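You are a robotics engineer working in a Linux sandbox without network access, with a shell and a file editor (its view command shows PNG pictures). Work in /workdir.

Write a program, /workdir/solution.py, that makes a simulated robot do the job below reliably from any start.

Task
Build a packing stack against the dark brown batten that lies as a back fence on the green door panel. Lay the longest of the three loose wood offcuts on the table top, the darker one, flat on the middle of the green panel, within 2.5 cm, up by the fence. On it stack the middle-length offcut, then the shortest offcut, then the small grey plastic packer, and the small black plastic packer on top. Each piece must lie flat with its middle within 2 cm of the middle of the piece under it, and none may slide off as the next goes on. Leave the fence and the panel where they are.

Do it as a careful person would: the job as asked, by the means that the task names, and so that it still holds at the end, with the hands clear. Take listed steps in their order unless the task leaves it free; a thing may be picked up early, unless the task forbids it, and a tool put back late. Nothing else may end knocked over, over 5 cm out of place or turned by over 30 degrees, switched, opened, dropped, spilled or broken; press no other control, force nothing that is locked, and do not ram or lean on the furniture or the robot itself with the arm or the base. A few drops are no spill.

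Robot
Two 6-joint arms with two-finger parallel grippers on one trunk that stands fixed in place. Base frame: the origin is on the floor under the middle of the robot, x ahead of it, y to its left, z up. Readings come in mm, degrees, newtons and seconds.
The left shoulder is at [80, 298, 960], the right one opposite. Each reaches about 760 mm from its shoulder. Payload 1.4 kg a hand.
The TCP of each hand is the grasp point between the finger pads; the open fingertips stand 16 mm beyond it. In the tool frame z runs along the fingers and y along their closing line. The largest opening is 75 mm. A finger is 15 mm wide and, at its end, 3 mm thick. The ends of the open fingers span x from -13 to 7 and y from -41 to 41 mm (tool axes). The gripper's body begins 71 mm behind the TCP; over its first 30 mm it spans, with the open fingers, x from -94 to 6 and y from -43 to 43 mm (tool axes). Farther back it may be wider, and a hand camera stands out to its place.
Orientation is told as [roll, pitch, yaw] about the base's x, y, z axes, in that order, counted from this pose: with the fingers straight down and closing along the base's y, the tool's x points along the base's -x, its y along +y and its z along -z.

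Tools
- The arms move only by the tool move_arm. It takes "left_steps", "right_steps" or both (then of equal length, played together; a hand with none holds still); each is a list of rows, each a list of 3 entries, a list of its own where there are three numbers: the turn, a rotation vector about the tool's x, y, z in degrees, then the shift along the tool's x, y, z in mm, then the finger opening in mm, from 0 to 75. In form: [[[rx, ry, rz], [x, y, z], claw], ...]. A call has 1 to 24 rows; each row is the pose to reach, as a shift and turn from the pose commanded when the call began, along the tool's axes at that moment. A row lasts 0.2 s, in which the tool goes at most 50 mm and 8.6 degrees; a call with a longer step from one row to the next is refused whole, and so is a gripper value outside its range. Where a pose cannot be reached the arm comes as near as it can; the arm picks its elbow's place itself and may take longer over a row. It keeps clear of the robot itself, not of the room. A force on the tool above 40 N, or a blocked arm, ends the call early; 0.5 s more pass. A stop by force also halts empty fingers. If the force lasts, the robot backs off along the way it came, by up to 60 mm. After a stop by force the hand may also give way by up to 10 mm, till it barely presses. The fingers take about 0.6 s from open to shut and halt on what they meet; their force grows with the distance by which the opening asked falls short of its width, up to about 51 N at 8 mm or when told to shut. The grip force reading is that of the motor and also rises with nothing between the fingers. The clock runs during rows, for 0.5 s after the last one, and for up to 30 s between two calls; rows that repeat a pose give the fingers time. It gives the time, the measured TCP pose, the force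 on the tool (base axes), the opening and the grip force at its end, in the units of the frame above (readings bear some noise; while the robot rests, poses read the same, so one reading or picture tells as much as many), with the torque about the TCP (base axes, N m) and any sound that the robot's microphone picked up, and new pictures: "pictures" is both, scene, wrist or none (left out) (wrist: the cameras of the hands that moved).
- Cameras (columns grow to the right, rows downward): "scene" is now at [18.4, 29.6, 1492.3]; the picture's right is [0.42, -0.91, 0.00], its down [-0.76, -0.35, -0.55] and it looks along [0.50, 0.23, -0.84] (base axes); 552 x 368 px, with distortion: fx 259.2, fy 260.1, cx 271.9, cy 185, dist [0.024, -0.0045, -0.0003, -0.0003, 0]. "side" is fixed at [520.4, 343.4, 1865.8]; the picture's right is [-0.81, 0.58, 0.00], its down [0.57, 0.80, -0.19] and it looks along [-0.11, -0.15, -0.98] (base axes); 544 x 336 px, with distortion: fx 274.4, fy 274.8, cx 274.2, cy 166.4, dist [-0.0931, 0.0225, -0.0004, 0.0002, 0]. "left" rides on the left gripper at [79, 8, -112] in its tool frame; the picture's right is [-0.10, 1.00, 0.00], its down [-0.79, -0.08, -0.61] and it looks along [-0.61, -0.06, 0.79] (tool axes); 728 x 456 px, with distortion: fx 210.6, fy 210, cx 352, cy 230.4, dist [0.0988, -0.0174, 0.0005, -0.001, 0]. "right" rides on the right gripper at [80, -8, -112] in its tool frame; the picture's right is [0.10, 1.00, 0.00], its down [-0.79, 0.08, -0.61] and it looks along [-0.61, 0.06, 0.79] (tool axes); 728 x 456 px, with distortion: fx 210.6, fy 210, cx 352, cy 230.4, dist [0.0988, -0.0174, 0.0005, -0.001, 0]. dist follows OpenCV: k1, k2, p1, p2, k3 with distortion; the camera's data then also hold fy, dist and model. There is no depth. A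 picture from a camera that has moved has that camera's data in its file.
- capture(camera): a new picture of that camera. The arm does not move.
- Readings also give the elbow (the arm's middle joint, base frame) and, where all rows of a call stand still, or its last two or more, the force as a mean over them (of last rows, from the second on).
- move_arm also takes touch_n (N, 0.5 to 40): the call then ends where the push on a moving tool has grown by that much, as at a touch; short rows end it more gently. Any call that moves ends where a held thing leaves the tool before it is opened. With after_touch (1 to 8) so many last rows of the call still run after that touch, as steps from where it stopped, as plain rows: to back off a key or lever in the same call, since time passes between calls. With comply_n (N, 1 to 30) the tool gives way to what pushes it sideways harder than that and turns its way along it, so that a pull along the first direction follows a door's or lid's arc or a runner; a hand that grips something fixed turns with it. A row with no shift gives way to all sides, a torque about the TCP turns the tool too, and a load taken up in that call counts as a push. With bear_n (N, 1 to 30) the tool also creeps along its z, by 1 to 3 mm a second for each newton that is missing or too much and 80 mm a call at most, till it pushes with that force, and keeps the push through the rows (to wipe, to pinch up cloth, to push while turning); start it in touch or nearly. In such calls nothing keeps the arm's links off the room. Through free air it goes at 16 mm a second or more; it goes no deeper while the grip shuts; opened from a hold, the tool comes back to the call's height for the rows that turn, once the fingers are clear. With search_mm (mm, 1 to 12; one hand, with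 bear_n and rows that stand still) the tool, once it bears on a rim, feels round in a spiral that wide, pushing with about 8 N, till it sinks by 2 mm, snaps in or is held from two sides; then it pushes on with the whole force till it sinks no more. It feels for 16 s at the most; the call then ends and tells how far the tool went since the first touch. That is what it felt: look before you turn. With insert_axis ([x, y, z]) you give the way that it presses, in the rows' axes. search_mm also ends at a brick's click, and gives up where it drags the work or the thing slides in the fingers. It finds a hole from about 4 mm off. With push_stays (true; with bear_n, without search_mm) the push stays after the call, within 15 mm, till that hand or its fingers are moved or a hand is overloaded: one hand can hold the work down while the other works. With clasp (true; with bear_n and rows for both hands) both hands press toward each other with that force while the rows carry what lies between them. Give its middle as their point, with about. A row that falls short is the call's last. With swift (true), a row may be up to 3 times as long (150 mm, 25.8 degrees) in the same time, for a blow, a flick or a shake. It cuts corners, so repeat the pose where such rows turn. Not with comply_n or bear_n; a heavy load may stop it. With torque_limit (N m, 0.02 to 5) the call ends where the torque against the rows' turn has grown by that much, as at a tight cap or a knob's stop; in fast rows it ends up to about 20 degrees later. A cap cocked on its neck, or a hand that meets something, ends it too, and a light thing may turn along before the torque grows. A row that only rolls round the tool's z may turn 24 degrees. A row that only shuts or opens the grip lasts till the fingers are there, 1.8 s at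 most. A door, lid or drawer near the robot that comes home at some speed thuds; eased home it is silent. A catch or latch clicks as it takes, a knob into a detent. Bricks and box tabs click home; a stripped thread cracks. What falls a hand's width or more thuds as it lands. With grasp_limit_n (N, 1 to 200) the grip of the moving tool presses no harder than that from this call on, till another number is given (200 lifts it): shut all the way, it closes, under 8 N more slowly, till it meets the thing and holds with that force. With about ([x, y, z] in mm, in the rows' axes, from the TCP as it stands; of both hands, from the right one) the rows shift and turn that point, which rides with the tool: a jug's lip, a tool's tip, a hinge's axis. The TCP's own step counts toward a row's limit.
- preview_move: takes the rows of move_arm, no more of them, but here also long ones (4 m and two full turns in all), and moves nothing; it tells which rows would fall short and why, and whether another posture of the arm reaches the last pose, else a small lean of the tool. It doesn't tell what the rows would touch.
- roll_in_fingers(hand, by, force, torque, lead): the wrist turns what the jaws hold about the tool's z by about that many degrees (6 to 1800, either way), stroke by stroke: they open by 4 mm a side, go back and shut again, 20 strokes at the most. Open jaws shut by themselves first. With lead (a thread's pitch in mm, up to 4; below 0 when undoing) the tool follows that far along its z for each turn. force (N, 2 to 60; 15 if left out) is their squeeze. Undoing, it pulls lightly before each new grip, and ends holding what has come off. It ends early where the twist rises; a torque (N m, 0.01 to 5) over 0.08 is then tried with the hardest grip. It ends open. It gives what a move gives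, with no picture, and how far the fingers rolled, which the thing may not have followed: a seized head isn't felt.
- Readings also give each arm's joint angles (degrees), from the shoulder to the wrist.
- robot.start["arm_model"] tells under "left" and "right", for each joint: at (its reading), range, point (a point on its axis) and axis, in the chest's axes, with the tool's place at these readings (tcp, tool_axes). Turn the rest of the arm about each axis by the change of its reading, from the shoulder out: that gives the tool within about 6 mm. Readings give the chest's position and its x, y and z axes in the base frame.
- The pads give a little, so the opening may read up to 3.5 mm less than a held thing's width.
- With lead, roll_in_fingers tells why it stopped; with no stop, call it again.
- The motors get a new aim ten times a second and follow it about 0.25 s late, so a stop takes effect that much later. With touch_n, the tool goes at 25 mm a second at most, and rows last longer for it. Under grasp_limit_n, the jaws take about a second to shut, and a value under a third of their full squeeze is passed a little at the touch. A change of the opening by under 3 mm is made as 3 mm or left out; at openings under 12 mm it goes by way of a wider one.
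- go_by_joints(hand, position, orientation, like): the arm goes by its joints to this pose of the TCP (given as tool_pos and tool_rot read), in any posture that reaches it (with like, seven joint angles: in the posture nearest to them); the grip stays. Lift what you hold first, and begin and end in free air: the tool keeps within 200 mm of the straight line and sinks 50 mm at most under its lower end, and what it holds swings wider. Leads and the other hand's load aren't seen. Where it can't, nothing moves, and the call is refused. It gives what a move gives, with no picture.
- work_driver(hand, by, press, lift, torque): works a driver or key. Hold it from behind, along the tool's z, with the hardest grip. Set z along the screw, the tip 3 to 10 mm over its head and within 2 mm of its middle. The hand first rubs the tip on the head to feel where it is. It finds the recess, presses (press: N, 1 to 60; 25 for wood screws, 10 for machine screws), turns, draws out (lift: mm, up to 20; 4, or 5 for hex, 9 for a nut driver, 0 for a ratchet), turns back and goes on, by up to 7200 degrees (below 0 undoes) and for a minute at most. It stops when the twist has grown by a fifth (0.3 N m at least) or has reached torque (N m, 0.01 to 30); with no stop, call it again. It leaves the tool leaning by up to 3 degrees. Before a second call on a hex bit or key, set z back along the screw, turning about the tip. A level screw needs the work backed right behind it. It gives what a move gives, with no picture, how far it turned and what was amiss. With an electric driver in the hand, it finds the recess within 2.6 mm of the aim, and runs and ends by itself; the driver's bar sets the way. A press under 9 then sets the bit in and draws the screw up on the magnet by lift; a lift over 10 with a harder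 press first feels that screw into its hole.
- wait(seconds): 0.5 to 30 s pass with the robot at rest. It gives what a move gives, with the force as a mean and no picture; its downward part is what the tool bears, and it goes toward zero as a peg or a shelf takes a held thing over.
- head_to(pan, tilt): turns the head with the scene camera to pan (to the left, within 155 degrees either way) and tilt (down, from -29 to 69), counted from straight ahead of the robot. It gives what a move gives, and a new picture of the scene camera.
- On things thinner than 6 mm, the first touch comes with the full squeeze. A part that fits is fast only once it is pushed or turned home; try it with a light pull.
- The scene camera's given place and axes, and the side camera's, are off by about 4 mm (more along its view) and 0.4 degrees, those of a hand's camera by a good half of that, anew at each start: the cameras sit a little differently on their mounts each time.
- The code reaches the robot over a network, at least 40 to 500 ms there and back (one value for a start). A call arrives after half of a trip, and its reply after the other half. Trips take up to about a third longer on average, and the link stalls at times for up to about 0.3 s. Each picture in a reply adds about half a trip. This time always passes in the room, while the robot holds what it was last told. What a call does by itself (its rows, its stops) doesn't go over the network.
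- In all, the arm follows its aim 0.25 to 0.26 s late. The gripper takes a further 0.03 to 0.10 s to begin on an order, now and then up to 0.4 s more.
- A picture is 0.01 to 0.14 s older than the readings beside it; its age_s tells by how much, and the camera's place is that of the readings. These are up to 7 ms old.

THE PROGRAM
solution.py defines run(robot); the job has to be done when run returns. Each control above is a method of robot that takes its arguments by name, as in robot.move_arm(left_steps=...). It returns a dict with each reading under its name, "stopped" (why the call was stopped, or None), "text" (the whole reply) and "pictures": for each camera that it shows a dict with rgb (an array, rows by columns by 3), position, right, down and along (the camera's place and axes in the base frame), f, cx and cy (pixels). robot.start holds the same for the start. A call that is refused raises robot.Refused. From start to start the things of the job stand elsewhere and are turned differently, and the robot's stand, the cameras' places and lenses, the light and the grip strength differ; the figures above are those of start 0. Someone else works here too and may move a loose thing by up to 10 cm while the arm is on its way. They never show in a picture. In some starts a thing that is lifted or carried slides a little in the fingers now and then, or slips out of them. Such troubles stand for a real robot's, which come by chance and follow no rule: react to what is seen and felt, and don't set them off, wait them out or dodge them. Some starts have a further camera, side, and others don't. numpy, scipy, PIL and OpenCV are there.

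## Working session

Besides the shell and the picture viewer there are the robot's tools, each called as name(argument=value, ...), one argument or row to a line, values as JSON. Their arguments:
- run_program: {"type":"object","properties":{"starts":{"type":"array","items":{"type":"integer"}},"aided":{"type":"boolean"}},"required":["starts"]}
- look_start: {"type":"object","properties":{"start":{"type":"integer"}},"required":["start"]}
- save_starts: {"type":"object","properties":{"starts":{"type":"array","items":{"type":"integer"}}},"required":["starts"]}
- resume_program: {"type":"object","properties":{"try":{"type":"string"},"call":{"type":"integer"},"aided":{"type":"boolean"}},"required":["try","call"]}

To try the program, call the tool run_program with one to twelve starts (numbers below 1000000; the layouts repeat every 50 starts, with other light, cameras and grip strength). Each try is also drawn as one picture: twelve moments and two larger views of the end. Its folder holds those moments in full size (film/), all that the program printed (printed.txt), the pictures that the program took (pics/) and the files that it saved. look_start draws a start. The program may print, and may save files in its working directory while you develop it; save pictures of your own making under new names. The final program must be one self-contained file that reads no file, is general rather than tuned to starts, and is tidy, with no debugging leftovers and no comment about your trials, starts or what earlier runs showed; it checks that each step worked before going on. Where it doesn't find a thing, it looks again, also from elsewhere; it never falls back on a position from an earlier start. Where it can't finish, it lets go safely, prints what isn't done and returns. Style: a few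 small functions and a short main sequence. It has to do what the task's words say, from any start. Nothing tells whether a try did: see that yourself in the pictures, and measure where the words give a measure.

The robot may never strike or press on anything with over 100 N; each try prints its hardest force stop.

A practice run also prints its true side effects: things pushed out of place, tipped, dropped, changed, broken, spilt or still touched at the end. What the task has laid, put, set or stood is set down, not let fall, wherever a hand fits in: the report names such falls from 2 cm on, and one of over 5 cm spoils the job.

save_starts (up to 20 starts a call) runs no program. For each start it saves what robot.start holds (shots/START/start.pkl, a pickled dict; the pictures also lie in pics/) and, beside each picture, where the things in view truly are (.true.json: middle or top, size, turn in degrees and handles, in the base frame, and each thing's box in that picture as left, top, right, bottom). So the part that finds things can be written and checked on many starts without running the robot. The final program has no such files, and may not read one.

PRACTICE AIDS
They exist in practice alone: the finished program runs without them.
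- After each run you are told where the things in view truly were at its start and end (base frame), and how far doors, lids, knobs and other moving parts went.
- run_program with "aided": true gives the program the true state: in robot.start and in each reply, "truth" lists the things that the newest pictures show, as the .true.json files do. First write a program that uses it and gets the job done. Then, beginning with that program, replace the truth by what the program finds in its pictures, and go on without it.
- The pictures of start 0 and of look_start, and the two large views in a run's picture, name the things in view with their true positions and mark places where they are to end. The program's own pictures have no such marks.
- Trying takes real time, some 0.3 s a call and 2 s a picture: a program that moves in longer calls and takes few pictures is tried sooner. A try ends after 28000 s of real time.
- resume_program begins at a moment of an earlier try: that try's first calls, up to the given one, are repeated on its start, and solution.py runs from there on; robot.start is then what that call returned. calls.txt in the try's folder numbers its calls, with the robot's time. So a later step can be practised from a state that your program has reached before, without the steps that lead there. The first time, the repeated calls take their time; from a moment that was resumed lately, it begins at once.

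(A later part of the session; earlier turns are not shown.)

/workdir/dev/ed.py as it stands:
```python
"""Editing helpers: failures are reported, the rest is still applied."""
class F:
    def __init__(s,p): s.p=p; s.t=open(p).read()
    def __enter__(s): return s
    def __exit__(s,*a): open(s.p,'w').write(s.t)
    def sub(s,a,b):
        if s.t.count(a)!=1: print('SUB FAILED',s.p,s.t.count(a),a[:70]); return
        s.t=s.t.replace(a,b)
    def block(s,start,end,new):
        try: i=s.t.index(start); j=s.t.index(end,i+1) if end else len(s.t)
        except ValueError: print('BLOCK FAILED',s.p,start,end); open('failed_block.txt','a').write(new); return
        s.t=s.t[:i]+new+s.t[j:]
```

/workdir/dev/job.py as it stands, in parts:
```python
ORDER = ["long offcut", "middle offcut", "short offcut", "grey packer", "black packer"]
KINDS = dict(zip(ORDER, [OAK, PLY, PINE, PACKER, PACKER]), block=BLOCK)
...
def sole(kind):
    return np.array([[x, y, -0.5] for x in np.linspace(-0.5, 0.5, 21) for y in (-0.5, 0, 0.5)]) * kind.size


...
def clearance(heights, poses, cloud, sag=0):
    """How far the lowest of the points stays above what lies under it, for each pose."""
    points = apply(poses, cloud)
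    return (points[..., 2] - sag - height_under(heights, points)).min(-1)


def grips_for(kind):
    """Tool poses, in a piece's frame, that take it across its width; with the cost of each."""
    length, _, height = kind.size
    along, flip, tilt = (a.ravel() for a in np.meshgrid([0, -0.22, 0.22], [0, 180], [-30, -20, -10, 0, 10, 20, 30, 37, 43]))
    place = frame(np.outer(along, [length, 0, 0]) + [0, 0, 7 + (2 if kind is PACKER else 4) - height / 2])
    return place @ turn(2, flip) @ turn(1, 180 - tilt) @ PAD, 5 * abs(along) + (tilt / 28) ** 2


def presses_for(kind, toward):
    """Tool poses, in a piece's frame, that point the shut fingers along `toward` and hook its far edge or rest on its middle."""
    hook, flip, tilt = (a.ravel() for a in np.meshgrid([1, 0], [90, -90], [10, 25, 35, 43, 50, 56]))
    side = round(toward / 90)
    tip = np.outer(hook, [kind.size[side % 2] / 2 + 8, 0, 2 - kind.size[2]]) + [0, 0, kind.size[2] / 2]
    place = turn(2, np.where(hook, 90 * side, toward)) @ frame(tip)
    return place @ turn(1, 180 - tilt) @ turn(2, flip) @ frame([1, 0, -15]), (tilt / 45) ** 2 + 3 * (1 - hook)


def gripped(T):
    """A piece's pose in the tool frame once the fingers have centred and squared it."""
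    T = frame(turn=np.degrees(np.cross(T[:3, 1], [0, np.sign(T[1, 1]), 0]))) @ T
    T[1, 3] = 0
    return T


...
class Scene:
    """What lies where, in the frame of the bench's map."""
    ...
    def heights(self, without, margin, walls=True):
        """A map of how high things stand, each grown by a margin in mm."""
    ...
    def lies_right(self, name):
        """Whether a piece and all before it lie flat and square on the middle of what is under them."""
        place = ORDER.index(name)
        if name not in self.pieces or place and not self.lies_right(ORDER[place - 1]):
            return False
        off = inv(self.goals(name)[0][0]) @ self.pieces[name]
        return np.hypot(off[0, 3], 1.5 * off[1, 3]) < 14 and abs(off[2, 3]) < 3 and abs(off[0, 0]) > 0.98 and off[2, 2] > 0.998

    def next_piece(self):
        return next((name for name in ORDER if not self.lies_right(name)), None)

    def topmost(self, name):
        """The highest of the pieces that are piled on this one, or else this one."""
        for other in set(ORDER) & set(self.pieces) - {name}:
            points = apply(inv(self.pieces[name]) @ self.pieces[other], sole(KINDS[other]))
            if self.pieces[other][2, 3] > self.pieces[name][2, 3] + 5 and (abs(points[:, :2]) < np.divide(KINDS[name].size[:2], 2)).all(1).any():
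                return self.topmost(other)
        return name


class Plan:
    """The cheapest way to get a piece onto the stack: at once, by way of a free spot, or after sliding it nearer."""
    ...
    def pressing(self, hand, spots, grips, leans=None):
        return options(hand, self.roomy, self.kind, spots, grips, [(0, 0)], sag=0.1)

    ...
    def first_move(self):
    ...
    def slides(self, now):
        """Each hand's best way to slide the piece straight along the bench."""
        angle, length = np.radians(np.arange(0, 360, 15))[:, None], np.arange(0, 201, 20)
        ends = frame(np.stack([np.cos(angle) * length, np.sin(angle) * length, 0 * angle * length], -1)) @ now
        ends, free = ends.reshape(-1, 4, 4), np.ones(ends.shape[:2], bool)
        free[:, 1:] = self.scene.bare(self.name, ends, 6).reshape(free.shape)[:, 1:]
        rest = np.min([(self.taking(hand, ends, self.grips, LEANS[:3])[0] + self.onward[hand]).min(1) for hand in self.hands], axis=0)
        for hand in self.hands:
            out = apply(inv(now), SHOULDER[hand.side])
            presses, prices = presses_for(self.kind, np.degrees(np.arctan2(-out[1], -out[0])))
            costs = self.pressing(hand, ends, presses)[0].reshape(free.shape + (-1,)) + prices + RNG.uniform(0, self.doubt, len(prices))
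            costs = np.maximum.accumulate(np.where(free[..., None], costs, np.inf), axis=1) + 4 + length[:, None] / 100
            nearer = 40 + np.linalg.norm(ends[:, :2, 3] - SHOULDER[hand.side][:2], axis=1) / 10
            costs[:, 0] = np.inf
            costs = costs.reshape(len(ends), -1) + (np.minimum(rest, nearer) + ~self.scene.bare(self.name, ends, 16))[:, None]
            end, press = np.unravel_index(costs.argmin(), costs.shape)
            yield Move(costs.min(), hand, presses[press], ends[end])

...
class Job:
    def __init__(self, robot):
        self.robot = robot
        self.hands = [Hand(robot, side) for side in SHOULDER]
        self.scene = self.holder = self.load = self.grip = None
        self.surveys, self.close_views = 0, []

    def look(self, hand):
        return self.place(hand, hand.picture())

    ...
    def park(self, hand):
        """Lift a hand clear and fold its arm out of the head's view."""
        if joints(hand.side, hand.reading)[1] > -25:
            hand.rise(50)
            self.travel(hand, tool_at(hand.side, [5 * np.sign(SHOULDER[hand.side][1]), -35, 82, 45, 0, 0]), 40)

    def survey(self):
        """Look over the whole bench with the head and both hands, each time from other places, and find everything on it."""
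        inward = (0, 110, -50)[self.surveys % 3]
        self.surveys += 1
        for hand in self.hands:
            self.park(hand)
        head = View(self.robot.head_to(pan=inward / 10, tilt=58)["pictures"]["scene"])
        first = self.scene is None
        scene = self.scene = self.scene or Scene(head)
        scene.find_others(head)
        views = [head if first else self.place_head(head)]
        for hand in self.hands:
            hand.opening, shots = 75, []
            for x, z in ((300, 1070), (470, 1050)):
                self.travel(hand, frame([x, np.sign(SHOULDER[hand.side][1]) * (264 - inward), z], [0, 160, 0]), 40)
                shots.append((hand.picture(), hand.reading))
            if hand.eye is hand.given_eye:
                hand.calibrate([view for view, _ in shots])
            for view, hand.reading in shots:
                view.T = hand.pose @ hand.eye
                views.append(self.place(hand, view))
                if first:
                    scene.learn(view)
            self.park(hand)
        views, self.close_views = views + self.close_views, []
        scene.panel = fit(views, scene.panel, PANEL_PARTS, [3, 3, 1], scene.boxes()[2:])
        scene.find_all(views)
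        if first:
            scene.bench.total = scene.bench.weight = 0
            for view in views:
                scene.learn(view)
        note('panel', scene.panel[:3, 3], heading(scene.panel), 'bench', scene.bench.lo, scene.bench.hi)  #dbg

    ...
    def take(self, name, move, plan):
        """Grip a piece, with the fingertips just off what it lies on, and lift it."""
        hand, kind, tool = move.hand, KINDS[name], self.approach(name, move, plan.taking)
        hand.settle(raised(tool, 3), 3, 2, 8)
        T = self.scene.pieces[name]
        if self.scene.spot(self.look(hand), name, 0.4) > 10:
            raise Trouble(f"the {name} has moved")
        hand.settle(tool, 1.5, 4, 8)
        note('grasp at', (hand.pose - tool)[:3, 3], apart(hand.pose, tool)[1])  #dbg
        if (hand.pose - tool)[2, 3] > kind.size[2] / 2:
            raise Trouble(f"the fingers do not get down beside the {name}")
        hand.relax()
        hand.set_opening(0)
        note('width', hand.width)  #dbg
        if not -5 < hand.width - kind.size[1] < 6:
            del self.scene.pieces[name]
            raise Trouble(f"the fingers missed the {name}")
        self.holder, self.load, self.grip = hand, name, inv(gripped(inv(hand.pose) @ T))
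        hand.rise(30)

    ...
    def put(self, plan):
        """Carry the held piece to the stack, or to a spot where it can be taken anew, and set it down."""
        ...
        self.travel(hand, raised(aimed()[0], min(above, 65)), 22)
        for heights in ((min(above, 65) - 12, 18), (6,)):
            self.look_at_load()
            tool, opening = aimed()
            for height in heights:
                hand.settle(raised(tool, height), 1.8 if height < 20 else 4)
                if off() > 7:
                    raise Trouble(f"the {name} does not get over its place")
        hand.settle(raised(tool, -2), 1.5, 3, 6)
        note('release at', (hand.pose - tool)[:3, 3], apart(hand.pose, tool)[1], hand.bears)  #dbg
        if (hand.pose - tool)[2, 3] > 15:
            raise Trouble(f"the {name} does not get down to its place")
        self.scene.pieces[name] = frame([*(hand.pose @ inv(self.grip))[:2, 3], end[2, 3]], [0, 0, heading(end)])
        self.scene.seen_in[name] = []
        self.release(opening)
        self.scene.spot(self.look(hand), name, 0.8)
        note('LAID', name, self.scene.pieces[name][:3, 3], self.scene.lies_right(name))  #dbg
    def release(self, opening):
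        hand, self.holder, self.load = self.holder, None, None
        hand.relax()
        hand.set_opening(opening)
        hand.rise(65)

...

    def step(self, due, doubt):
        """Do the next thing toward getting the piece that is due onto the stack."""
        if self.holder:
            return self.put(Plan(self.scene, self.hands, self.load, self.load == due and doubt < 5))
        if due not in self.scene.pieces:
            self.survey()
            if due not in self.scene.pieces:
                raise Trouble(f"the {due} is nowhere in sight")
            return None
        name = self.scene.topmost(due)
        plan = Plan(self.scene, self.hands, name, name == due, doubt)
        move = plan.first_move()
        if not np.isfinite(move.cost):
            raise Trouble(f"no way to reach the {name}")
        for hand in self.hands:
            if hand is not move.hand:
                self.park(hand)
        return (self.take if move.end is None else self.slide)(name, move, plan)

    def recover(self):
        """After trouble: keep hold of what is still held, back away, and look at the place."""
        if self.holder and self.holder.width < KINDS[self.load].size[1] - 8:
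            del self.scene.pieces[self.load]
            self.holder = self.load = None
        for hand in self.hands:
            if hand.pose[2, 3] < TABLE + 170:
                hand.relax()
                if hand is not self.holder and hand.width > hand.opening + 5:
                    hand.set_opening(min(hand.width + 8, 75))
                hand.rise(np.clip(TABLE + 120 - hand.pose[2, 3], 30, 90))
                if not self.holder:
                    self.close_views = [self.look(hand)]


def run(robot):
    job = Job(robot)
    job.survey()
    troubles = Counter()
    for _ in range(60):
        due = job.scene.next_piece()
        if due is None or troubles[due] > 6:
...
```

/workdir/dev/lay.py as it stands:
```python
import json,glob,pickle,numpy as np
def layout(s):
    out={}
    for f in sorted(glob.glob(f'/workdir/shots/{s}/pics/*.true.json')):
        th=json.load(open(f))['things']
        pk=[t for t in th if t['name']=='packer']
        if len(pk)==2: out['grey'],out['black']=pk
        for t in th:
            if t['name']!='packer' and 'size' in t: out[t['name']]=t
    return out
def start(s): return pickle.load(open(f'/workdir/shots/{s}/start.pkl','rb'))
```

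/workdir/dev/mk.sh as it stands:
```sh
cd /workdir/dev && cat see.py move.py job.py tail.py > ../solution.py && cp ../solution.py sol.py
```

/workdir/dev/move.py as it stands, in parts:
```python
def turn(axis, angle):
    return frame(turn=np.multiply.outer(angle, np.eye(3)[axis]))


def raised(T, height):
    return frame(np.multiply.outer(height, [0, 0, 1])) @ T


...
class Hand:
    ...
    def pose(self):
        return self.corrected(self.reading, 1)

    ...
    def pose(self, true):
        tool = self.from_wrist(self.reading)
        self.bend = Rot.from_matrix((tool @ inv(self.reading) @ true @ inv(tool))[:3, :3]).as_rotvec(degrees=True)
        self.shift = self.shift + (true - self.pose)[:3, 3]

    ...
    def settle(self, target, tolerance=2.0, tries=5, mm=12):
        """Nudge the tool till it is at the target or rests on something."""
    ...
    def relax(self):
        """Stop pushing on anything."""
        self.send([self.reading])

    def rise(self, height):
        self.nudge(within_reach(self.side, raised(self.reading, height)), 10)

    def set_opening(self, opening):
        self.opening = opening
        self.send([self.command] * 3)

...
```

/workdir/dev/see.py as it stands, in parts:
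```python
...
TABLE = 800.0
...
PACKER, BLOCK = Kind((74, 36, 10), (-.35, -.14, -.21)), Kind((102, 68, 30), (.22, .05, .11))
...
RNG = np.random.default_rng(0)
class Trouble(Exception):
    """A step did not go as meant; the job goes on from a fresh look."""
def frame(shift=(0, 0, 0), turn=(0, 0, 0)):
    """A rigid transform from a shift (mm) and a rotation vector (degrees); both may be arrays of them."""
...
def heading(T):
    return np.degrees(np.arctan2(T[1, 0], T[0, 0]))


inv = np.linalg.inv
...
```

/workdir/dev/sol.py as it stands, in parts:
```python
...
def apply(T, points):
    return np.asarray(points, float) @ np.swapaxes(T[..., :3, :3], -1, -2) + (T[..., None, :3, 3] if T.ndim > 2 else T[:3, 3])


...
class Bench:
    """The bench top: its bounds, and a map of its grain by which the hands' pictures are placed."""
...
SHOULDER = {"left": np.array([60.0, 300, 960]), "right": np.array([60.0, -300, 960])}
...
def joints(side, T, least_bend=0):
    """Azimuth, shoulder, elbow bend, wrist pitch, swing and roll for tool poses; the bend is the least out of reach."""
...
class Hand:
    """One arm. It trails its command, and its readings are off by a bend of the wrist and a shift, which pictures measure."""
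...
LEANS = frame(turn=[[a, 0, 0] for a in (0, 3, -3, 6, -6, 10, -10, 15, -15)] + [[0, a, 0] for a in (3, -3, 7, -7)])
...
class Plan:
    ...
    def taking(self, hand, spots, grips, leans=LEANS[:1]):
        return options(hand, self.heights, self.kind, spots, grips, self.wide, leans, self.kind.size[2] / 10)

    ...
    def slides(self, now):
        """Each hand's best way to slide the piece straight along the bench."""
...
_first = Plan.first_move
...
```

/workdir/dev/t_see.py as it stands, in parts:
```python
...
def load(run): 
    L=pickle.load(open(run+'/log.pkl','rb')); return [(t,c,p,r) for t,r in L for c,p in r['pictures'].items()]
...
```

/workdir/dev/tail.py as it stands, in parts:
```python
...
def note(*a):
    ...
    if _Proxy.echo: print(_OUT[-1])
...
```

View /workdir/v/a.png

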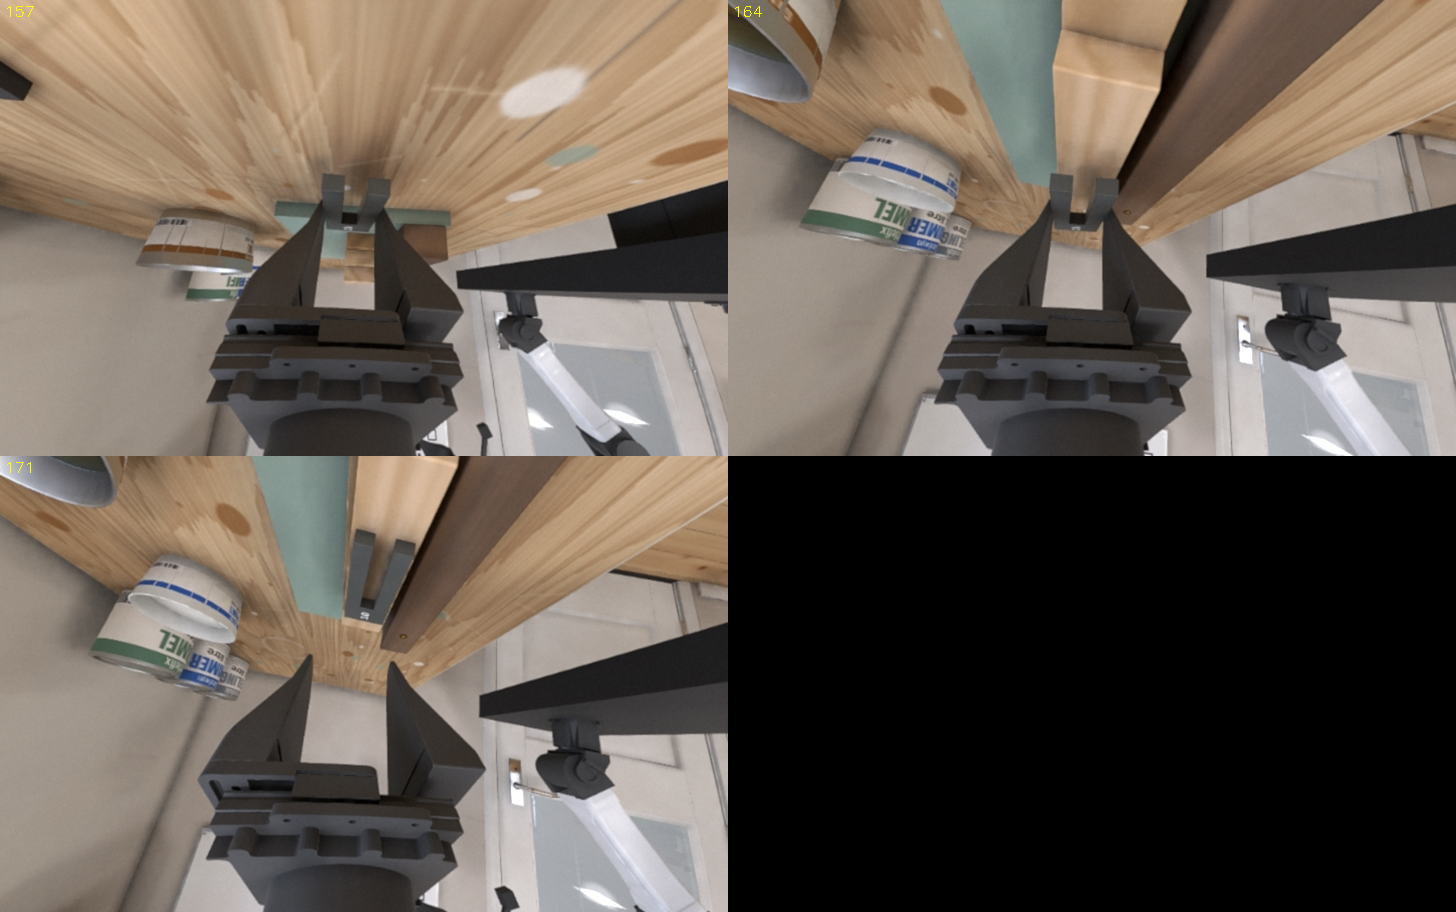

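```bash
cd /workdir/dev; cp job.py job_v2.py; python3 - <<'E'
from ed import F
with F('job.py') as s:
    s.sub('''    place = frame(np.outer(along, [length, 0, 0]) + [0, 0, 7 + (2 if kind is PACKER else 4) - height / 2])
''','''    tips = 7 * np.cos(np.radians(tilt)) + 6 * np.sin(np.radians(abs(tilt)))
    place = frame(np.c_[along * length, 0 * along, tips + (2 if kind is PACKER else 4) - height / 2])
''')
    s.block('def presses_for','def gripped','''def presses_for(kind, toward, ways):
    """Tool poses, in a piece's frame, that point the shut fingers along `toward` and hook its far edge or rest on its middle.

    With them comes the cost of each for drawing the piece in each of the given directions."""
    hook, flip, tilt = (a.ravel() for a in np.meshgrid([1, 0], [90, -90], [10, 25, 35, 43, 50, 56]))
    side = round(toward / 90)
    tip = np.outer(hook, [kind.size[side % 2] / 2 + 8, 0, 2 - kind.size[2]]) + [0, 0, kind.size[2] / 2]
    pointing = np.where(hook, 90 * side, toward)
    askew = abs((ways[:, None] - pointing) % 360 - 180)
    costs = (tilt / 45) ** 2 + np.where(hook, (askew / 25) ** 4, 3 + (askew / 70) ** 2)
    return turn(2, pointing) @ frame(tip) @ turn(1, 180 - tilt) @ turn(2, flip) @ frame([1, 0, -15]), np.where(hook & (askew > 40), np.inf, costs)


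''')
    s.sub('''            presses, prices = presses_for(self.kind, np.degrees(np.arctan2(-out[1], -out[0])))
            costs = self.pressing(hand, ends, presses)[0].reshape(free.shape + (-1,)) + prices + RNG.uniform(0, self.doubt, len(prices))
''','''            presses, prices = presses_for(self.kind, np.degrees(np.arctan2(-out[1], -out[0])), np.degrees(angle[:, 0]) - heading(now))
            costs = self.pressing(hand, ends, presses)[0].reshape(free.shape + (-1,)) + prices[:, None] + RNG.uniform(0, self.doubt, len(presses))
''')
    s.sub('''        self.surveys, self.close_views = 0, []
''','''        self.surveys, self.setbacks, self.close_views, self.surveyed = 0, 0, [], False

    def attempt(self, action, tries=1):
        """Run an action till it goes through; gives whether it did."""
        for _ in range(tries):
            try:
                action()
                return True
            except (Trouble, self.robot.Refused) as trouble:
                print(trouble)
                note('TROUBLE', trouble)  #dbg
        return False
''')
    s.sub('''        first = self.scene is None
        scene = self.scene = self.scene or Scene(head)
''','''        first = not (self.scene and self.scene.pieces)
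        scene = self.scene = Scene(head) if first else self.scene
''')
    s.sub('''        views, self.close_views = views + self.close_views, []
''','''        views += self.close_views
''')
    s.sub('''        note('panel', scene.panel''','''        self.surveyed = True
        note('panel', scene.panel''')
    s.sub('''        self.holder, self.load, self.grip = hand, name, inv(gripped(inv(hand.pose) @ T))
''','''        self.holder, self.load, self.grip, self.setbacks = hand, name, inv(gripped(inv(hand.pose) @ T)), 0
''')
    s.sub("hand.settle(raised(tool, -2), 1.5, 3, 6)","hand.settle(tool, 1.5, 3, 6)")
    s.block('    def step(self',None,'''    def step(self, due, doubt):
        """Do the next thing toward getting the piece that is due onto the stack. With none due, look the stack over."""
        if self.holder:
            return self.put(Plan(self.scene, self.hands, self.load, self.load == due and self.setbacks < 2))
        if not (due and self.scene) or self.scene.missing():
            self.survey()
            if self.scene.missing():
                raise Trouble(f"the {self.scene.missing()[0]} is nowhere in sight")
            return None
        name = self.scene.topmost(due)
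        plan = Plan(self.scene, self.hands, name, name == due, doubt)
        move = plan.first_move()
        if not np.isfinite(move.cost):
            raise Trouble(f"no way to reach the {name}")
        self.close_views, self.surveyed = [], False
        for hand in self.hands:
            if hand is not move.hand:
                self.park(hand)
        return (self.take if move.end is None else self.slide)(name, move, plan)

    def recover(self):
        """After trouble: keep hold of what is still held, back away, and look at the place."""
        self.setbacks += 1
        if self.holder and self.holder.width < KINDS[self.load].size[1] - 8:
            del self.scene.pieces[self.load]
            self.holder = self.load = None
        for hand in self.hands:
            if hand.pose[2, 3] < TABLE + 170:
                hand.relax()
                if hand is not self.holder and not 5 < hand.width - hand.opening < 75:
                    hand.opening = max(hand.opening, 4)
                elif hand is not self.holder:
                    hand.set_opening(min(hand.width + 8, 75))
                hand.rise(np.clip(TABLE + 120 - hand.pose[2, 3], 30, 90))
                if self.scene and not self.holder:
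                    self.close_views = [self.look(hand)]

    def leave(self):
        """Set down what is still held, and take the hands away."""
        if self.holder:
            hand, kind = self.holder, KINDS[self.load]
            hand.settle(raised(hand.pose, -clearance(self.scene.heights(self.load, 0), hand.pose @ inv(self.grip), sole(kind))))
            self.release(kind.size[1] + 12)
        for hand in self.hands:
            self.park(hand)

    @property
    def due(self):
        """The first piece that does not yet lie right."""
        return next((name for name in ORDER if not (self.scene and self.scene.lies_right(name))), None)


def run(robot):
    job, troubles = Job(robot), Counter()
    for _ in range(70):
        due = job.due
        if due is None and job.surveyed or troubles[due] > 8:
            break
        if not job.attempt(lambda: job.step(due, troubles[due])):
            troubles[due] += 1
            job.attempt(job.recover, 3)
    job.attempt(job.leave, 3)
    print(f"Not done: the {job.due} and what goes on it." if job.due else "The stack is built.")
''')
    s.sub('''                if hand is not self.holder and not 5 < hand.width - hand.opening < 75:
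                    hand.opening = max(hand.opening, 4)
                elif hand is not self.holder:
''','''                if hand is not self.holder and hand.width > hand.opening + 5:
''')
    s.block('    def next_piece(self)','    def topmost','''    def missing(self):
        return [name for name in ORDER if name not in self.pieces]

''')
E
sh mk.sh; export OMP_NUM_THREADS=1 OPENBLAS_NUM_THREADS=1; cat t_plan.py; time python3 t_plan.py 2>&1 | tail -40
```

```text
import sys,time,sol
from sol import *
from lay import layout
from multiprocessing import Pool
cv2.setNumThreads(1)
NAMES=dict(zip(ORDER+['block'],['oak offcut','plywood offcut','pine offcut','grey','black','sanding block']))
def test(s):
    L=layout(s); sc=Scene.__new__(Scene); P=lambda t,z: frame([*t['centre'][:2],z],[0,0,t['yaw']])
    sc.panel=P(L['small door'],808); sc.pieces={n:P(L[k],800+KINDS[n].size[2]/2) for n,k in NAMES.items() if k in L}
    hands=[]
    for side in SHOULDER: h=Hand.__new__(Hand); h.side=side; h.bend,h.shift=np.zeros((2,3)); hands.append(h)
    front=min(apply(T,outline(sz,2,0))[...,0].min() for T,sz in sc.boxes())-20
    b=sc.bench=Bench.__new__(Bench); b.lo=np.array([front,-620. if s!=19 else -710]); b.hi=b.lo+BENCH
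    sc.others=np.zeros((325,625),np.uint8); sc.others[180:290,255:315]=1; sc.others[195:300,365:425]=1
    out='%2d'%s; t0=time.time()
    for n in ORDER:
        out+=' |'
        for k in range(5):
            pl=Plan(sc,hands,n,True); m=sol._first(pl)
            if not np.isfinite(m.cost): out+=' FAIL'; break
            if m.end is not None: out+=' %sdrag%d(%.0f)'%(m.hand.side[0],np.linalg.norm((m.end-sc.pieces[n])[:2,3]),m.cost); sc.pieces[n]=m.end; continue
            sc.pieces[n]=pl.destination(m.hand,m.grip); on=sc.lies_right(n)
            out+=' %s%s%d(%.0f)'%(m.hand.side[0].upper(),'' if on else 'via',np.degrees(np.arcsin(-m.grip[2,0])),m.cost)
            if on: break
        sc.pieces[n]=sc.goals(n)[0][0]
    return out+' %.0fs'%(time.time()-t0)
if __name__=='__main__':
    with Pool(2) as Q:
        for o in Q.imap(test,[int(a) for a in sys.argv[1:]] or range(35)): print(o,flush=True)
 0 | L-10(2) | L-19(3) | L36(4) | rdrag140(9) L20(3) | rdrag180(14) L29(4) 2s
 1 | R20(1) | L29(2) | R0(0) | R-10(1) | R0(3) 1s
 2 | L9(2) | L9(1) | R0(0) | R0(0) | rdrag120(6) R0(0) 2s
 3 | L9(1) | L9(0) | R29(1) | R29(1) | R29(1) 1s
 4 | L20(1) | L0(1) | R9(0) | R9(0) | rdrag160(7) R9(0) 2s
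 5 | L-10(1) | L-10(2) | R0(0) | R0(0) | rdrag100(5) R0(0) 2s
 6 | L36(4) | L29(5) | L36(3) | rdrag60(8) R43(3) | rdrag180(10) R43(3) 2s
 7 | L29(3) | L-10(1) | R0(0) | R0(0) | rdrag80(5) R0(0) 2s
 8 | L20(1) | L9(0) | R0(0) | R0(0) | rdrag180(7) R0(0) 2s
 9 | L0(1) | L0(0) | R20(1) | R20(1) | R20(1) 1s
10 | L-10(4) | L0(0) | R9(0) | R9(0) | R9(0) 1s
11 | L0(1) | L9(0) | R9(0) | R9(0) | rdrag100(7) R20(1) 2s
12 | L9(1) | L9(0) | R9(0) | R9(0) | R9(0) 1s
13 | L-10(1) | L0(0) | L0(0) | R20(1) | R20(6) 1s
14 | L9(1) | L20(1) | R0(0) | R0(0) | rdrag60(5) R0(0) 2s
15 | L0(1) | L0(0) | R9(0) | R9(0) | R9(0) 1s
16 | L20(1) | ldrag80(5) L9(0) | R29(2) | R29(6) | rdrag120(8) R36(2) 2s
17 | L0(2) | L0(0) | R20(1) | R20(4) | rdrag60(5) R20(1) 2s
18 | L20(2) | L20(1) | R0(0) | R0(0) | rdrag180(7) R0(0) 2s
19 | Lvia-10(12) R43(4) | ldrag160(14) L43(8) | R36(4) | rdrag160(10) R43(3) | rdrag199(17) R43(6) 4s
20 | L20(2) | L20(1) | R0(0) | rdrag140(6) R0(0) | rdrag180(105) rdrag60(5) R0(0) 3s
21 | L0(0) | L9(0) | R29(1) | R29(2) | rdrag60(7) R36(2) 2s
22 | L29(3) | ldrag60(7) L36(2) | R20(1) | R20(1) | rdrag200(10) R20(1) 2s
23 | R20(1) | L29(1) | R0(0) | R0(0) | R0(0) 1s
24 | L0(1) | L0(0) | L0(0) | R9(0) | rdrag100(6) R20(1) 2s
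25 | L0(1) | L-10(2) | L0(1) | L20(1) | R43(6) 1s
26 | L29(2) | ldrag100(7) L29(2) | R9(0) | rdrag20(100) R9(12) | R9(0) 3s
27 | L0(1) | L0(0) | R0(0) | R0(0) | R9(4) 2s
28 | L9(1) | L9(0) | R0(0) | R9(0) | R9(0) 1s
29 | L0(1) | ldrag119(6) L9(0) | R20(1) | R29(2) | rdrag160(7) R20(1) 2s
30 | L20(2) | L20(1) | L20(1) | R43(3) | R43(4) 1s
31 | L9(1) | L0(1) | R0(0) | R0(0) | R0(1) 1s
32 | L20(1) | L20(1) | R20(1) | R20(1) | rdrag80(6) R20(1) 2s
33 | L9(1) | L0(2) | L29(2) | R43(3) | rdrag180(7) L20(1) 2s
34 | L20(1) | L0(1) | R-10(0) | R-10(0) | R-10(2) 1s
real	0m33.811s
user	1m1.682s
sys	0m3.713s
```

```bash
cd /workdir/dev; export OMP_NUM_THREADS=1 OPENBLAS_NUM_THREADS=1; cat > t_sc.py <<'E'
import pickle,sol
from sol import *
np.set_printoptions(precision=1,suppress=True,linewidth=200)
def scene(run,call):
    Z=pickle.load(open(f'/workdir/runs/{run}/scenes.pkl','rb'))
    z=min(Z,key=lambda z:abs(z['call']-call))
    sc=Scene.__new__(Scene); vars(sc).update(z['scene']); b=Bench.__new__(Bench); vars(b).update(z['scene']['bench']); sc.bench=b
    hands=[]
    for side,bend,shift in z['hands']: h=Hand.__new__(Hand); h.side=side; h.bend,h.shift=bend,shift; hands.append(h)
    return sc,hands,z['name']
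E
python3 - <<'E'
from t_sc import *
sc,hands,name=scene('013_start26',208)
pl=Plan(sc,hands,name,True); m=sol._first(pl); now=sc.pieces[name]
print(name,now[:3,3],m.cost,m.end is not None and (m.end-now)[:3,3], m.grip[:3,3])
h=hands[1]
c=pl.taking(h,now[None],pl.grips,LEANS[:7])[0][0]
for i in np.argsort(c+pl.onward[h])[:5]: print('take',c[i],pl.onward[h][i],pl.grips[i][:3,3],joints('right',now@pl.grips[i]))
out=apply(inv(now),SHOULDER['right'])
P,pr=presses_for(pl.kind,np.degrees(np.arctan2(-out[1],-out[0])),np.array([255.-90]))
print(pl.pressing(h,now[None],P)[0][0],pr)
for m in pl.slides(now): print(m.cost,(m.end-now)[:3,3])
E
```

```text
grey packer [ 636.6 -256.2  805. ] 12.453901340103016 [ -46.6 -173.9    0. ] [ 0.5  6.4 18.6]
take 13.714359078850315 0.5102040816326531 [-5.   0.  13.4] [  2.3  79.4   0.   86.1  20.  -87.7]
take 14.0701573463094 0.6179739888159228 [ 2. -0. 13.] [ 0.2 80.   0.  86.3 -0.  90. ]
take 15.001406299531967 0.12755102040816327 [-3.5  0.  13.5] [  5.4  79.5   0.   85.9  10.  -84.6]
take 14.213648432698072 1.106024008537676 [18.3 -0.  13. ] [ 1.8 80.   0.  86.3 -0.  91.7]
take 15.200045964452087 0.12755102040816327 [ 3.5 -0.  13.5] [  3.3  79.5   0.   87.4 -10.   93.2]
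[inf  0.  0.  0.  0. inf inf  0.  0.  0.  0. inf inf  0.  0.  0. inf inf inf  0.  0.  0.  0. inf] [[inf inf inf inf inf inf 4.1 4.3 4.6 4.9 5.3 5.6 inf inf inf inf inf inf 4.1 4.3 4.6 4.9 5.3 5.6]]
inf [0. 0. 0.]
12.453901340103016 [ -46.6 -173.9    0. ]
```

run_program(
  starts=[19,26,1,2,4,5,7,9,10,11,12,13],
  aided=true,
)

```text
start 19: the program ran to its end; ended at 984 s after 435 calls; force stops 0; side effects: none; picture: runs/014_start19/film.png
truly, at the start (base frame, mm): oak offcut middle [554.0, 216.0, 809.0], turned -90.0 degrees; small door middle [643.0, -26.0, 808.0], turned 13.0 degrees; plywood offcut middle [700.0, 335.0, 809.0], turned -90.0 degrees; pine offcut middle [515.0, -300.0, 809.0], turned -90.0 degrees; packer middle [703.0, -367.0, 805.0], turned -90.0 degrees; packer middle [778.0, -312.0, 805.0], turned -90.0 degrees; back door lever middle [-11.0, 586.0, 1021.0], turned to -0.0 degrees (shut 0.0, open 40.0); old batten middle [629.0, 33.0, 833.0], turned 13.0 degrees; sanding block middle [600.0, -508.0, 815.0], turned -160.0 degrees
truly, at the end (base frame, mm): oak offcut middle [643.0, -24.0, 825.0], turned 13.0 degrees; small door middle [643.0, -26.0, 808.0], turned 13.0 degrees; plywood offcut middle [639.0, -27.0, 844.0], turned -167.0 degrees; pine offcut middle [645.0, -24.0, 863.0], turned -167.0 degrees; packer middle [649.0, -22.0, 878.0], turned 13.0 degrees; packer middle [651.0, -23.0, 888.0], turned 14.0 degrees
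truly, parts that move: back door lever turns from 0 (shut) to 40 (open) degrees: -0 at the start, -0 to -0 on the way, -0 at the end; first old screw head turns from 0 (shut) to 360 (open) degrees: 0 at the start, 0 to 0 on the way, 0 at the end; second old screw head turns from 0 (shut) to 360 (open) degrees: 0 at the start, 0 to 0 on the way, 0 at the end
the left arm stopped: stopped in row 19 (left hand): the held thing left the tool; the commanded pose is now the measured one
the right arm stopped: stopped in row 4 (right hand): the held thing left the tool; the commanded pose is now the measured one
the bench is out of sight
The stack is built.

start 26: the program ran to its end; ended at 497 s after 239 calls; force stops 0; side effects: none; picture: runs/014_start26/film.png
truly, at the start (base frame, mm): oak offcut middle [458.0, 238.0, 809.0], turned -90.0 degrees; small door middle [465.0, -93.0, 808.0], turned 2.0 degrees; plywood offcut middle [643.0, 269.0, 809.0], turned -90.0 degrees; pine offcut middle [385.0, -310.0, 809.0], turned -90.0 degrees; packer middle [634.0, -262.0, 805.0], turned -90.0 degrees; packer middle [560.0, -304.0, 805.0], turned -90.0 degrees; first old screw head middle [363.0, -35.0, 851.0], turned to -0.0 degrees (shut 0.0, open 360.0); old batten middle [463.0, -32.0, 833.0], turned 2.0 degrees; sanding block middle [419.0, -510.0, 815.0], turned -160.0 degrees
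truly, at the end (base frame, mm): oak offcut middle [463.0, -89.0, 825.0], turned 2.0 degrees; small door middle [465.0, -93.0, 808.0], turned 2.0 degrees; plywood offcut middle [463.0, -87.0, 844.0], turned -178.0 degrees; pine offcut middle [464.0, -87.0, 863.0], turned -178.0 degrees; packer middle [468.0, -87.0, 878.0], turned 1.0 degrees; packer middle [468.0, -85.0, 888.0], turned -178.0 degrees
truly, parts that move: first old screw head turns from 0 (shut) to 360 (open) degrees: -0 at the start, -0 to -0 on the way, -0 at the end; second old screw head turns from 0 (shut) to 360 (open) degrees: -0 at the start, -0 to -0 on the way, -0 at the end
the short offcut has moved
the short offcut has moved
The stack is built.

start 1: the program ran to its end; ended at 405 s after 215 calls; force stops 0; side effects: none; picture: runs/014_start1/film.png
truly, at the start (base frame, mm): oak offcut middle [290.0, 153.0, 809.0], turned -90.0 degrees; small door middle [440.0, -118.0, 808.0], turned -90.0 degrees; plywood offcut middle [486.0, 233.0, 809.0], turned -90.0 degrees; pine offcut middle [345.0, -357.0, 809.0], turned -90.0 degrees; packer middle [573.0, -410.0, 805.0], turned -90.0 degrees; packer middle [587.0, -245.0, 805.0], turned -90.0 degrees; second old screw head middle [501.0, -218.0, 851.0], turned to -0.0 degrees (shut 0.0, open 360.0); first old screw head middle [501.0, -18.0, 851.0], turned to -0.0 degrees (shut 0.0, open 360.0); old batten middle [501.0, -118.0, 833.0], turned -90.0 degrees; sanding block middle [350.0, -578.0, 815.0], turned -160.0 degrees; pot of worktop oil middle [650.0, -50.0, 833.0], turned -90.0 degrees
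truly, at the end (base frame, mm): oak offcut middle [442.0, -115.0, 825.0], turned -90.0 degrees; small door middle [440.0, -118.0, 808.0], turned -90.0 degrees; plywood offcut middle [441.0, -116.0, 844.0], turned -90.0 degrees; pine offcut middle [440.0, -120.0, 863.0], turned -90.0 degrees; packer middle [439.0, -120.0, 878.0], turned 90.0 degrees; packer middle [436.0, -120.0, 888.0], turned 90.0 degrees; second old screw head middle [501.0, -218.0, 851.0], turned to -0.0 degrees (shut 0.0, open 360.0)
truly, parts that move: second old screw head turns from 0 (shut) to 360 (open) degrees: -0 at the start, -0 to -0 on the way, -0 at the end; first old screw head turns from 0 (shut) to 360 (open) degrees: -0 at the start, -0 to -0 on the way, -0 at the end
the fingers do not get down beside the black packer
The stack is built.

start 2: the program ran to its end; ended at 674 s after 277 calls; force stops 0; side effects: none; picture: runs/014_start2/film.png
truly, at the start (base frame, mm): oak offcut middle [465.0, 282.0, 809.0], turned -90.0 degrees; small door middle [375.0, -93.0, 808.0], turned 2.0 degrees; plywood offcut middle [531.0, 255.0, 809.0], turned -90.0 degrees; pine offcut middle [308.0, -324.0, 809.0], turned -90.0 degrees; packer middle [405.0, -380.0, 805.0], turned -90.0 degrees; packer middle [663.0, -319.0, 805.0], turned -90.0 degrees; first old screw head middle [273.0, -36.0, 851.0], turned to -0.0 degrees (shut 0.0, open 360.0); old batten middle [373.0, -32.0, 833.0], turned 2.0 degrees; second old screw head middle [473.0, -29.0, 851.0], turned to -0.0 degrees (shut 0.0, open 360.0); sanding block middle [350.0, -562.0, 815.0], turned -160.0 degrees; pot of worktop oil middle [650.0, -50.0, 833.0], turned -90.0 degrees
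truly, at the end (base frame, mm): oak offcut middle [373.0, -90.0, 825.0], turned 2.0 degrees; small door middle [375.0, -93.0, 808.0], turned 2.0 degrees; plywood offcut middle [373.0, -90.0, 844.0], turned -178.0 degrees; pine offcut middle [373.0, -93.0, 863.0], turned -178.0 degrees; packer middle [373.0, -92.0, 878.0], turned -178.0 degrees; packer middle [373.0, -92.0, 888.0], turned -178.0 degrees
truly, parts that move: first old screw head turns from 0 (shut) to 360 (open) degrees: -0 at the start, -0 to -0 on the way, -0 at the end; second old screw head turns from 0 (shut) to 360 (open) degrees: -0 at the start, -0 to -0 on the way, -0 at the end
the left arm stopped: stopped in row 5 (left hand): the held thing left the tool; the commanded pose is now the measured one
the short offcut has moved
the right arm stopped: stopped in row 8 (right hand): the held thing left the tool; the commanded pose is now the measured one
The stack is built.

start 4: the program ran to its end; ended at 415 s after 212 calls; force stops 0; side effects: none; picture: runs/014_start4/film.png
truly, at the start (base frame, mm): oak offcut middle [399.0, 320.0, 809.0], turned -90.0 degrees; small door middle [408.0, 15.0, 808.0], turned -74.0 degrees; plywood offcut middle [583.0, 350.0, 809.0], turned -90.0 degrees; pine offcut middle [333.0, -258.0, 809.0], turned -90.0 degrees; packer middle [446.0, -371.0, 805.0], turned -90.0 degrees; packer middle [702.0, -271.0, 805.0], turned -90.0 degrees; first old screw head middle [438.0, 128.0, 851.0], turned to -0.0 degrees (shut 0.0, open 360.0); old batten middle [467.0, 32.0, 833.0], turned -74.0 degrees; sanding block middle [400.0, -477.0, 815.0], turned -160.0 degrees
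truly, at the end (base frame, mm): oak offcut middle [410.0, 18.0, 825.0], turned 107.0 degrees; small door middle [408.0, 15.0, 808.0], turned -74.0 degrees; plywood offcut middle [410.0, 20.0, 844.0], turned -74.0 degrees; pine offcut middle [412.0, 21.0, 863.0], turned -74.0 degrees; packer middle [414.0, 22.0, 878.0], turned -74.0 degrees; packer middle [416.0, 25.0, 888.0], turned -74.0 degrees
truly, parts that move: first old screw head turns from 0 (shut) to 360 (open) degrees: -0 at the start, -0 to -0 on the way, -0 at the end; second old screw head turns from 0 (shut) to 360 (open) degrees: -0 at the start, -0 to -0 on the way, -0 at the end
The stack is built.

start 5: the program ran to its end; ended at 420 s after 207 calls; force stops 0; side effects: none; picture: runs/014_start5/film.png
truly, at the start (base frame, mm): oak offcut middle [365.0, 178.0, 809.0], turned -90.0 degrees; small door middle [406.0, -99.0, 808.0], turned -161.0 degrees; plywood offcut middle [567.0, 214.0, 809.0], turned -90.0 degrees; pine offcut middle [436.0, -382.0, 809.0], turned -90.0 degrees; packer middle [543.0, -347.0, 805.0], turned -90.0 degrees; packer middle [646.0, -260.0, 805.0], turned -90.0 degrees; second old screw head middle [331.0, -189.0, 851.0], turned to 0.0 degrees (shut 0.0, open 360.0); old batten middle [426.0, -157.0, 833.0], turned -161.0 degrees; sanding block middle [400.0, -539.0, 815.0], turned -160.0 degrees
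truly, at the end (base frame, mm): oak offcut middle [406.0, -100.0, 825.0], turned 19.0 degrees; small door middle [406.0, -99.0, 808.0], turned -161.0 degrees; plywood offcut middle [405.0, -99.0, 844.0], turned 19.0 degrees; pine offcut middle [406.0, -100.0, 863.0], turned -161.0 degrees; packer middle [406.0, -100.0, 878.0], turned -161.0 degrees; packer middle [404.0, -101.0, 888.0], turned -161.0 degrees
truly, parts that move: second old screw head turns from 0 (shut) to 360 (open) degrees: 0 at the start, 0 to 0 on the way, 0 at the end; first old screw head turns from 0 (shut) to 360 (open) degrees: 0 at the start, 0 to 0 on the way, 0 at the end
The stack is built.

start 7: the program ran to its end; ended at 416 s after 195 calls; force stops 0; side effects: none; picture: runs/014_start7/film.png
truly, at the start (base frame, mm): oak offcut middle [375.0, 252.0, 809.0], turned -90.0 degrees; small door middle [439.0, -76.0, 808.0], turned 60.0 degrees; plywood offcut middle [561.0, 214.0, 809.0], turned -90.0 degrees; pine offcut middle [344.0, -406.0, 809.0], turned -90.0 degrees; packer middle [404.0, -346.0, 805.0], turned -90.0 degrees; packer middle [612.0, -472.0, 805.0], turned -90.0 degrees; first old screw head middle [336.0, -132.0, 851.0], turned to 0.0 degrees (shut 0.0, open 360.0); old batten middle [386.0, -46.0, 833.0], turned 60.0 degrees; second old screw head middle [436.0, 41.0, 851.0], turned to 0.0 degrees (shut 0.0, open 360.0); sanding block middle [400.0, -542.0, 815.0], turned -160.0 degrees
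truly, at the end (base frame, mm): oak offcut middle [436.0, -74.0, 825.0], turned -120.0 degrees; small door middle [439.0, -76.0, 808.0], turned 60.0 degrees; plywood offcut middle [436.0, -75.0, 844.0], turned -121.0 degrees; pine offcut middle [433.0, -76.0, 863.0], turned 60.0 degrees; packer middle [433.0, -76.0, 878.0], turned -121.0 degrees; packer middle [430.0, -77.0, 888.0], turned 59.0 degrees
truly, parts that move: first old screw head turns from 0 (shut) to 360 (open) degrees: 0 at the start, 0 to 0 on the way, -0 at the end; second old screw head turns from 0 (shut) to 360 (open) degrees: 0 at the start, 0 to 0 on the way, -0 at the end; sandwich press plate turns from 0 (shut) to 100 (open) degrees: -0 at the start, -0 to -0 on the way, -0 at the end
The stack is built.

start 9: the program ran to its end; ended at 442 s after 187 calls; force stops 0; side effects: none; picture: runs/014_start9/film.png
truly, at the start (base frame, mm): oak offcut middle [395.0, 402.0, 809.0], turned -90.0 degrees; small door middle [447.0, 46.0, 808.0], turned -106.0 degrees; plywood offcut middle [520.0, 418.0, 809.0], turned -90.0 degrees; pine offcut middle [405.0, -230.0, 809.0], turned -90.0 degrees; packer middle [537.0, -353.0, 805.0], turned -90.0 degrees; packer middle [554.0, -178.0, 805.0], turned -90.0 degrees; old batten middle [506.0, 29.0, 833.0], turned -106.0 degrees; sanding block middle [400.0, -422.0, 815.0], turned -160.0 degrees
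truly, at the end (base frame, mm): oak offcut middle [450.0, 44.0, 825.0], turned 74.0 degrees; small door middle [447.0, 46.0, 808.0], turned -106.0 degrees; plywood offcut middle [448.0, 45.0, 844.0], turned -106.0 degrees; pine offcut middle [448.0, 45.0, 863.0], turned -107.0 degrees; packer middle [449.0, 45.0, 878.0], turned -107.0 degrees; packer middle [449.0, 46.0, 888.0], turned -106.0 degrees; sanding block middle [400.0, -422.0, 815.0], turned -160.0 degrees
truly, parts that move: first old screw head turns from 0 (shut) to 360 (open) degrees: 0 at the start, 0 to 0 on the way, 0 at the end; second old screw head turns from 0 (shut) to 360 (open) degrees: 0 at the start, 0 to 0 on the way, 0 at the end
The stack is built.

start 10: the program ran to its end; ended at 376 s after 189 calls; force stops 0; side effects: none; picture: runs/014_start10/film.png
truly, at the start (base frame, mm): oak offcut middle [419.0, 310.0, 809.0], turned -90.0 degrees; small door middle [397.0, 6.0, 808.0], turned -106.0 degrees; plywood offcut middle [474.0, 304.0, 809.0], turned -90.0 degrees; pine offcut middle [381.0, -269.0, 809.0], turned -90.0 degrees; packer middle [542.0, -328.0, 805.0], turned -90.0 degrees; packer middle [477.0, -216.0, 805.0], turned -90.0 degrees; second old screw head middle [429.0, -107.0, 851.0], turned to 0.0 degrees (shut 0.0, open 360.0); first old screw head middle [483.0, 86.0, 851.0], turned to 0.0 degrees (shut 0.0, open 360.0); old batten middle [456.0, -10.0, 833.0], turned -106.0 degrees; sanding block middle [400.0, -429.0, 815.0], turned -160.0 degrees
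truly, at the end (base frame, mm): oak offcut middle [400.0, 9.0, 825.0], turned 75.0 degrees; small door middle [397.0, 6.0, 808.0], turned -106.0 degrees; plywood offcut middle [401.0, 11.0, 844.0], turned 75.0 degrees; pine offcut middle [399.0, 10.0, 863.0], turned -107.0 degrees; packer middle [399.0, 10.0, 878.0], turned -107.0 degrees; packer middle [398.0, 10.0, 888.0], turned -106.0 degrees; sanding block middle [400.0, -429.0, 815.0], turned -160.0 degrees
truly, parts that move: second old screw head turns from 0 (shut) to 360 (open) degrees: 0 at the start, 0 to 0 on the way, -0 at the end; first old screw head turns from 0 (shut) to 360 (open) degrees: 0 at the start, 0 to 0 on the way, -0 at the end
the long offcut has moved
The stack is built.

start 11: the program ran to its end; ended at 396 s after 199 calls; force stops 0; side effects: none; picture: runs/014_start11/film.png
truly, at the start (base frame, mm): oak offcut middle [274.0, 290.0, 809.0], turned -90.0 degrees; small door middle [424.0, -1.0, 808.0], turned -89.0 degrees; plywood offcut middle [429.0, 390.0, 809.0], turned -90.0 degrees; pine offcut middle [361.0, -276.0, 809.0], turned -90.0 degrees; packer middle [471.0, -295.0, 805.0], turned -90.0 degrees; packer middle [652.0, -181.0, 805.0], turned -90.0 degrees; second old screw head middle [487.0, -100.0, 851.0], turned to 0.0 degrees (shut 0.0, open 360.0); old batten middle [485.0, 0.0, 833.0], turned -89.0 degrees; first old screw head middle [483.0, 100.0, 851.0], turned to 0.0 degrees (shut 0.0, open 360.0); sanding block middle [350.0, -475.0, 815.0], turned -160.0 degrees; pot of worktop oil middle [650.0, -50.0, 833.0], turned -90.0 degrees
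truly, at the end (base frame, mm): oak offcut middle [426.0, 0.0, 825.0], turned -89.0 degrees; small door middle [424.0, -1.0, 808.0], turned -89.0 degrees; plywood offcut middle [425.0, 0.0, 844.0], turned 91.0 degrees; pine offcut middle [423.0, 1.0, 863.0], turned -88.0 degrees; packer middle [423.0, 0.0, 878.0], turned -88.0 degrees; packer middle [421.0, -1.0, 888.0], turned -88.0 degrees; sanding block middle [350.0, -475.0, 815.0], turned -160.0 degrees
truly, parts that move: second old screw head turns from 0 (shut) to 360 (open) degrees: 0 at the start, 0 to 0 on the way, -0 at the end; first old screw head turns from 0 (shut) to 360 (open) degrees: 0 at the start, 0 to 0 on the way, -0 at the end
The stack is built.

start 12: the program ran to its end; ended at 387 s after 187 calls; force stops 0; side effects: none; picture: runs/014_start12/film.png
truly, at the start (base frame, mm): oak offcut middle [337.0, 358.0, 809.0], turned -90.0 degrees; small door middle [420.0, -30.0, 808.0], turned -162.0 degrees; plywood offcut middle [542.0, 318.0, 809.0], turned -90.0 degrees; pine offcut middle [368.0, -308.0, 809.0], turned -90.0 degrees; packer middle [459.0, -297.0, 805.0], turned -90.0 degrees; packer middle [543.0, -435.0, 805.0], turned -90.0 degrees; second old screw head middle [343.0, -119.0, 851.0], turned to 0.0 degrees (shut 0.0, open 360.0); old batten middle [438.0, -88.0, 833.0], turned -162.0 degrees; sanding block middle [343.0, -510.0, 815.0], turned -160.0 degrees
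truly, at the end (base frame, mm): oak offcut middle [421.0, -32.0, 825.0], turned -162.0 degrees; small door middle [420.0, -30.0, 808.0], turned -162.0 degrees; plywood offcut middle [418.0, -33.0, 844.0], turned -162.0 degrees; pine offcut middle [416.0, -34.0, 863.0], turned -162.0 degrees; packer middle [416.0, -35.0, 878.0], turned -162.0 degrees; packer middle [416.0, -37.0, 888.0], turned 17.0 degrees
truly, parts that move: second old screw head turns from 0 (shut) to 360 (open) degrees: 0 at the start, 0 to 0 on the way, -0 at the end; first old screw head turns from 0 (shut) to 360 (open) degrees: 0 at the start, 0 to 0 on the way, -0 at the end
The stack is built.

start 13: the program ran to its end; ended at 395 s after 189 calls; force stops 0; side effects: none; picture: runs/014_start13/film.png
truly, at the start (base frame, mm): oak offcut middle [257.0, 443.0, 809.0], turned -90.0 degrees; small door middle [367.0, 87.0, 808.0], turned 5.0 degrees; plywood offcut middle [453.0, 374.0, 809.0], turned -90.0 degrees; pine offcut middle [252.0, -97.0, 809.0], turned -90.0 degrees; packer middle [348.0, -245.0, 805.0], turned -90.0 degrees; packer middle [599.0, -261.0, 805.0], turned -90.0 degrees; first old screw head middle [262.0, 140.0, 851.0], turned to -0.0 degrees (shut 0.0, open 360.0); old batten middle [362.0, 148.0, 833.0], turned 5.0 degrees; second old screw head middle [462.0, 156.0, 851.0], turned to -0.0 degrees (shut 0.0, open 360.0); paint pot middle [630.0, 170.0, 833.0], turned -90.0 degrees; pot of worktop oil middle [600.0, -50.0, 833.0], turned -90.0 degrees; sanding block middle [300.0, -424.0, 815.0], turned -160.0 degrees
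truly, at the end (base frame, mm): oak offcut middle [368.0, 91.0, 825.0], turned -175.0 degrees; small door middle [367.0, 87.0, 808.0], turned 5.0 degrees; plywood offcut middle [359.0, 91.0, 844.0], turned -175.0 degrees; pine offcut middle [359.0, 91.0, 863.0], turned 5.0 degrees; packer middle [358.0, 92.0, 878.0], turned -175.0 degrees; packer middle [357.0, 92.0, 888.0], turned -175.0 degrees; second old screw head middle [462.0, 156.0, 851.0], turned to -0.0 degrees (shut 0.0, open 360.0); old batten middle [362.0, 148.0, 833.0], turned 5.0 degrees; sanding block middle [300.0, -424.0, 815.0], turned -160.0 degrees
truly, parts that move: first old screw head turns from 0 (shut) to 360 (open) degrees: -0 at the start, -0 to -0 on the way, -0 at the end; second old screw head turns from 0 (shut) to 360 (open) degrees: -0 at the start, -0 to -0 on the way, -0 at the end
The stack is built.
```

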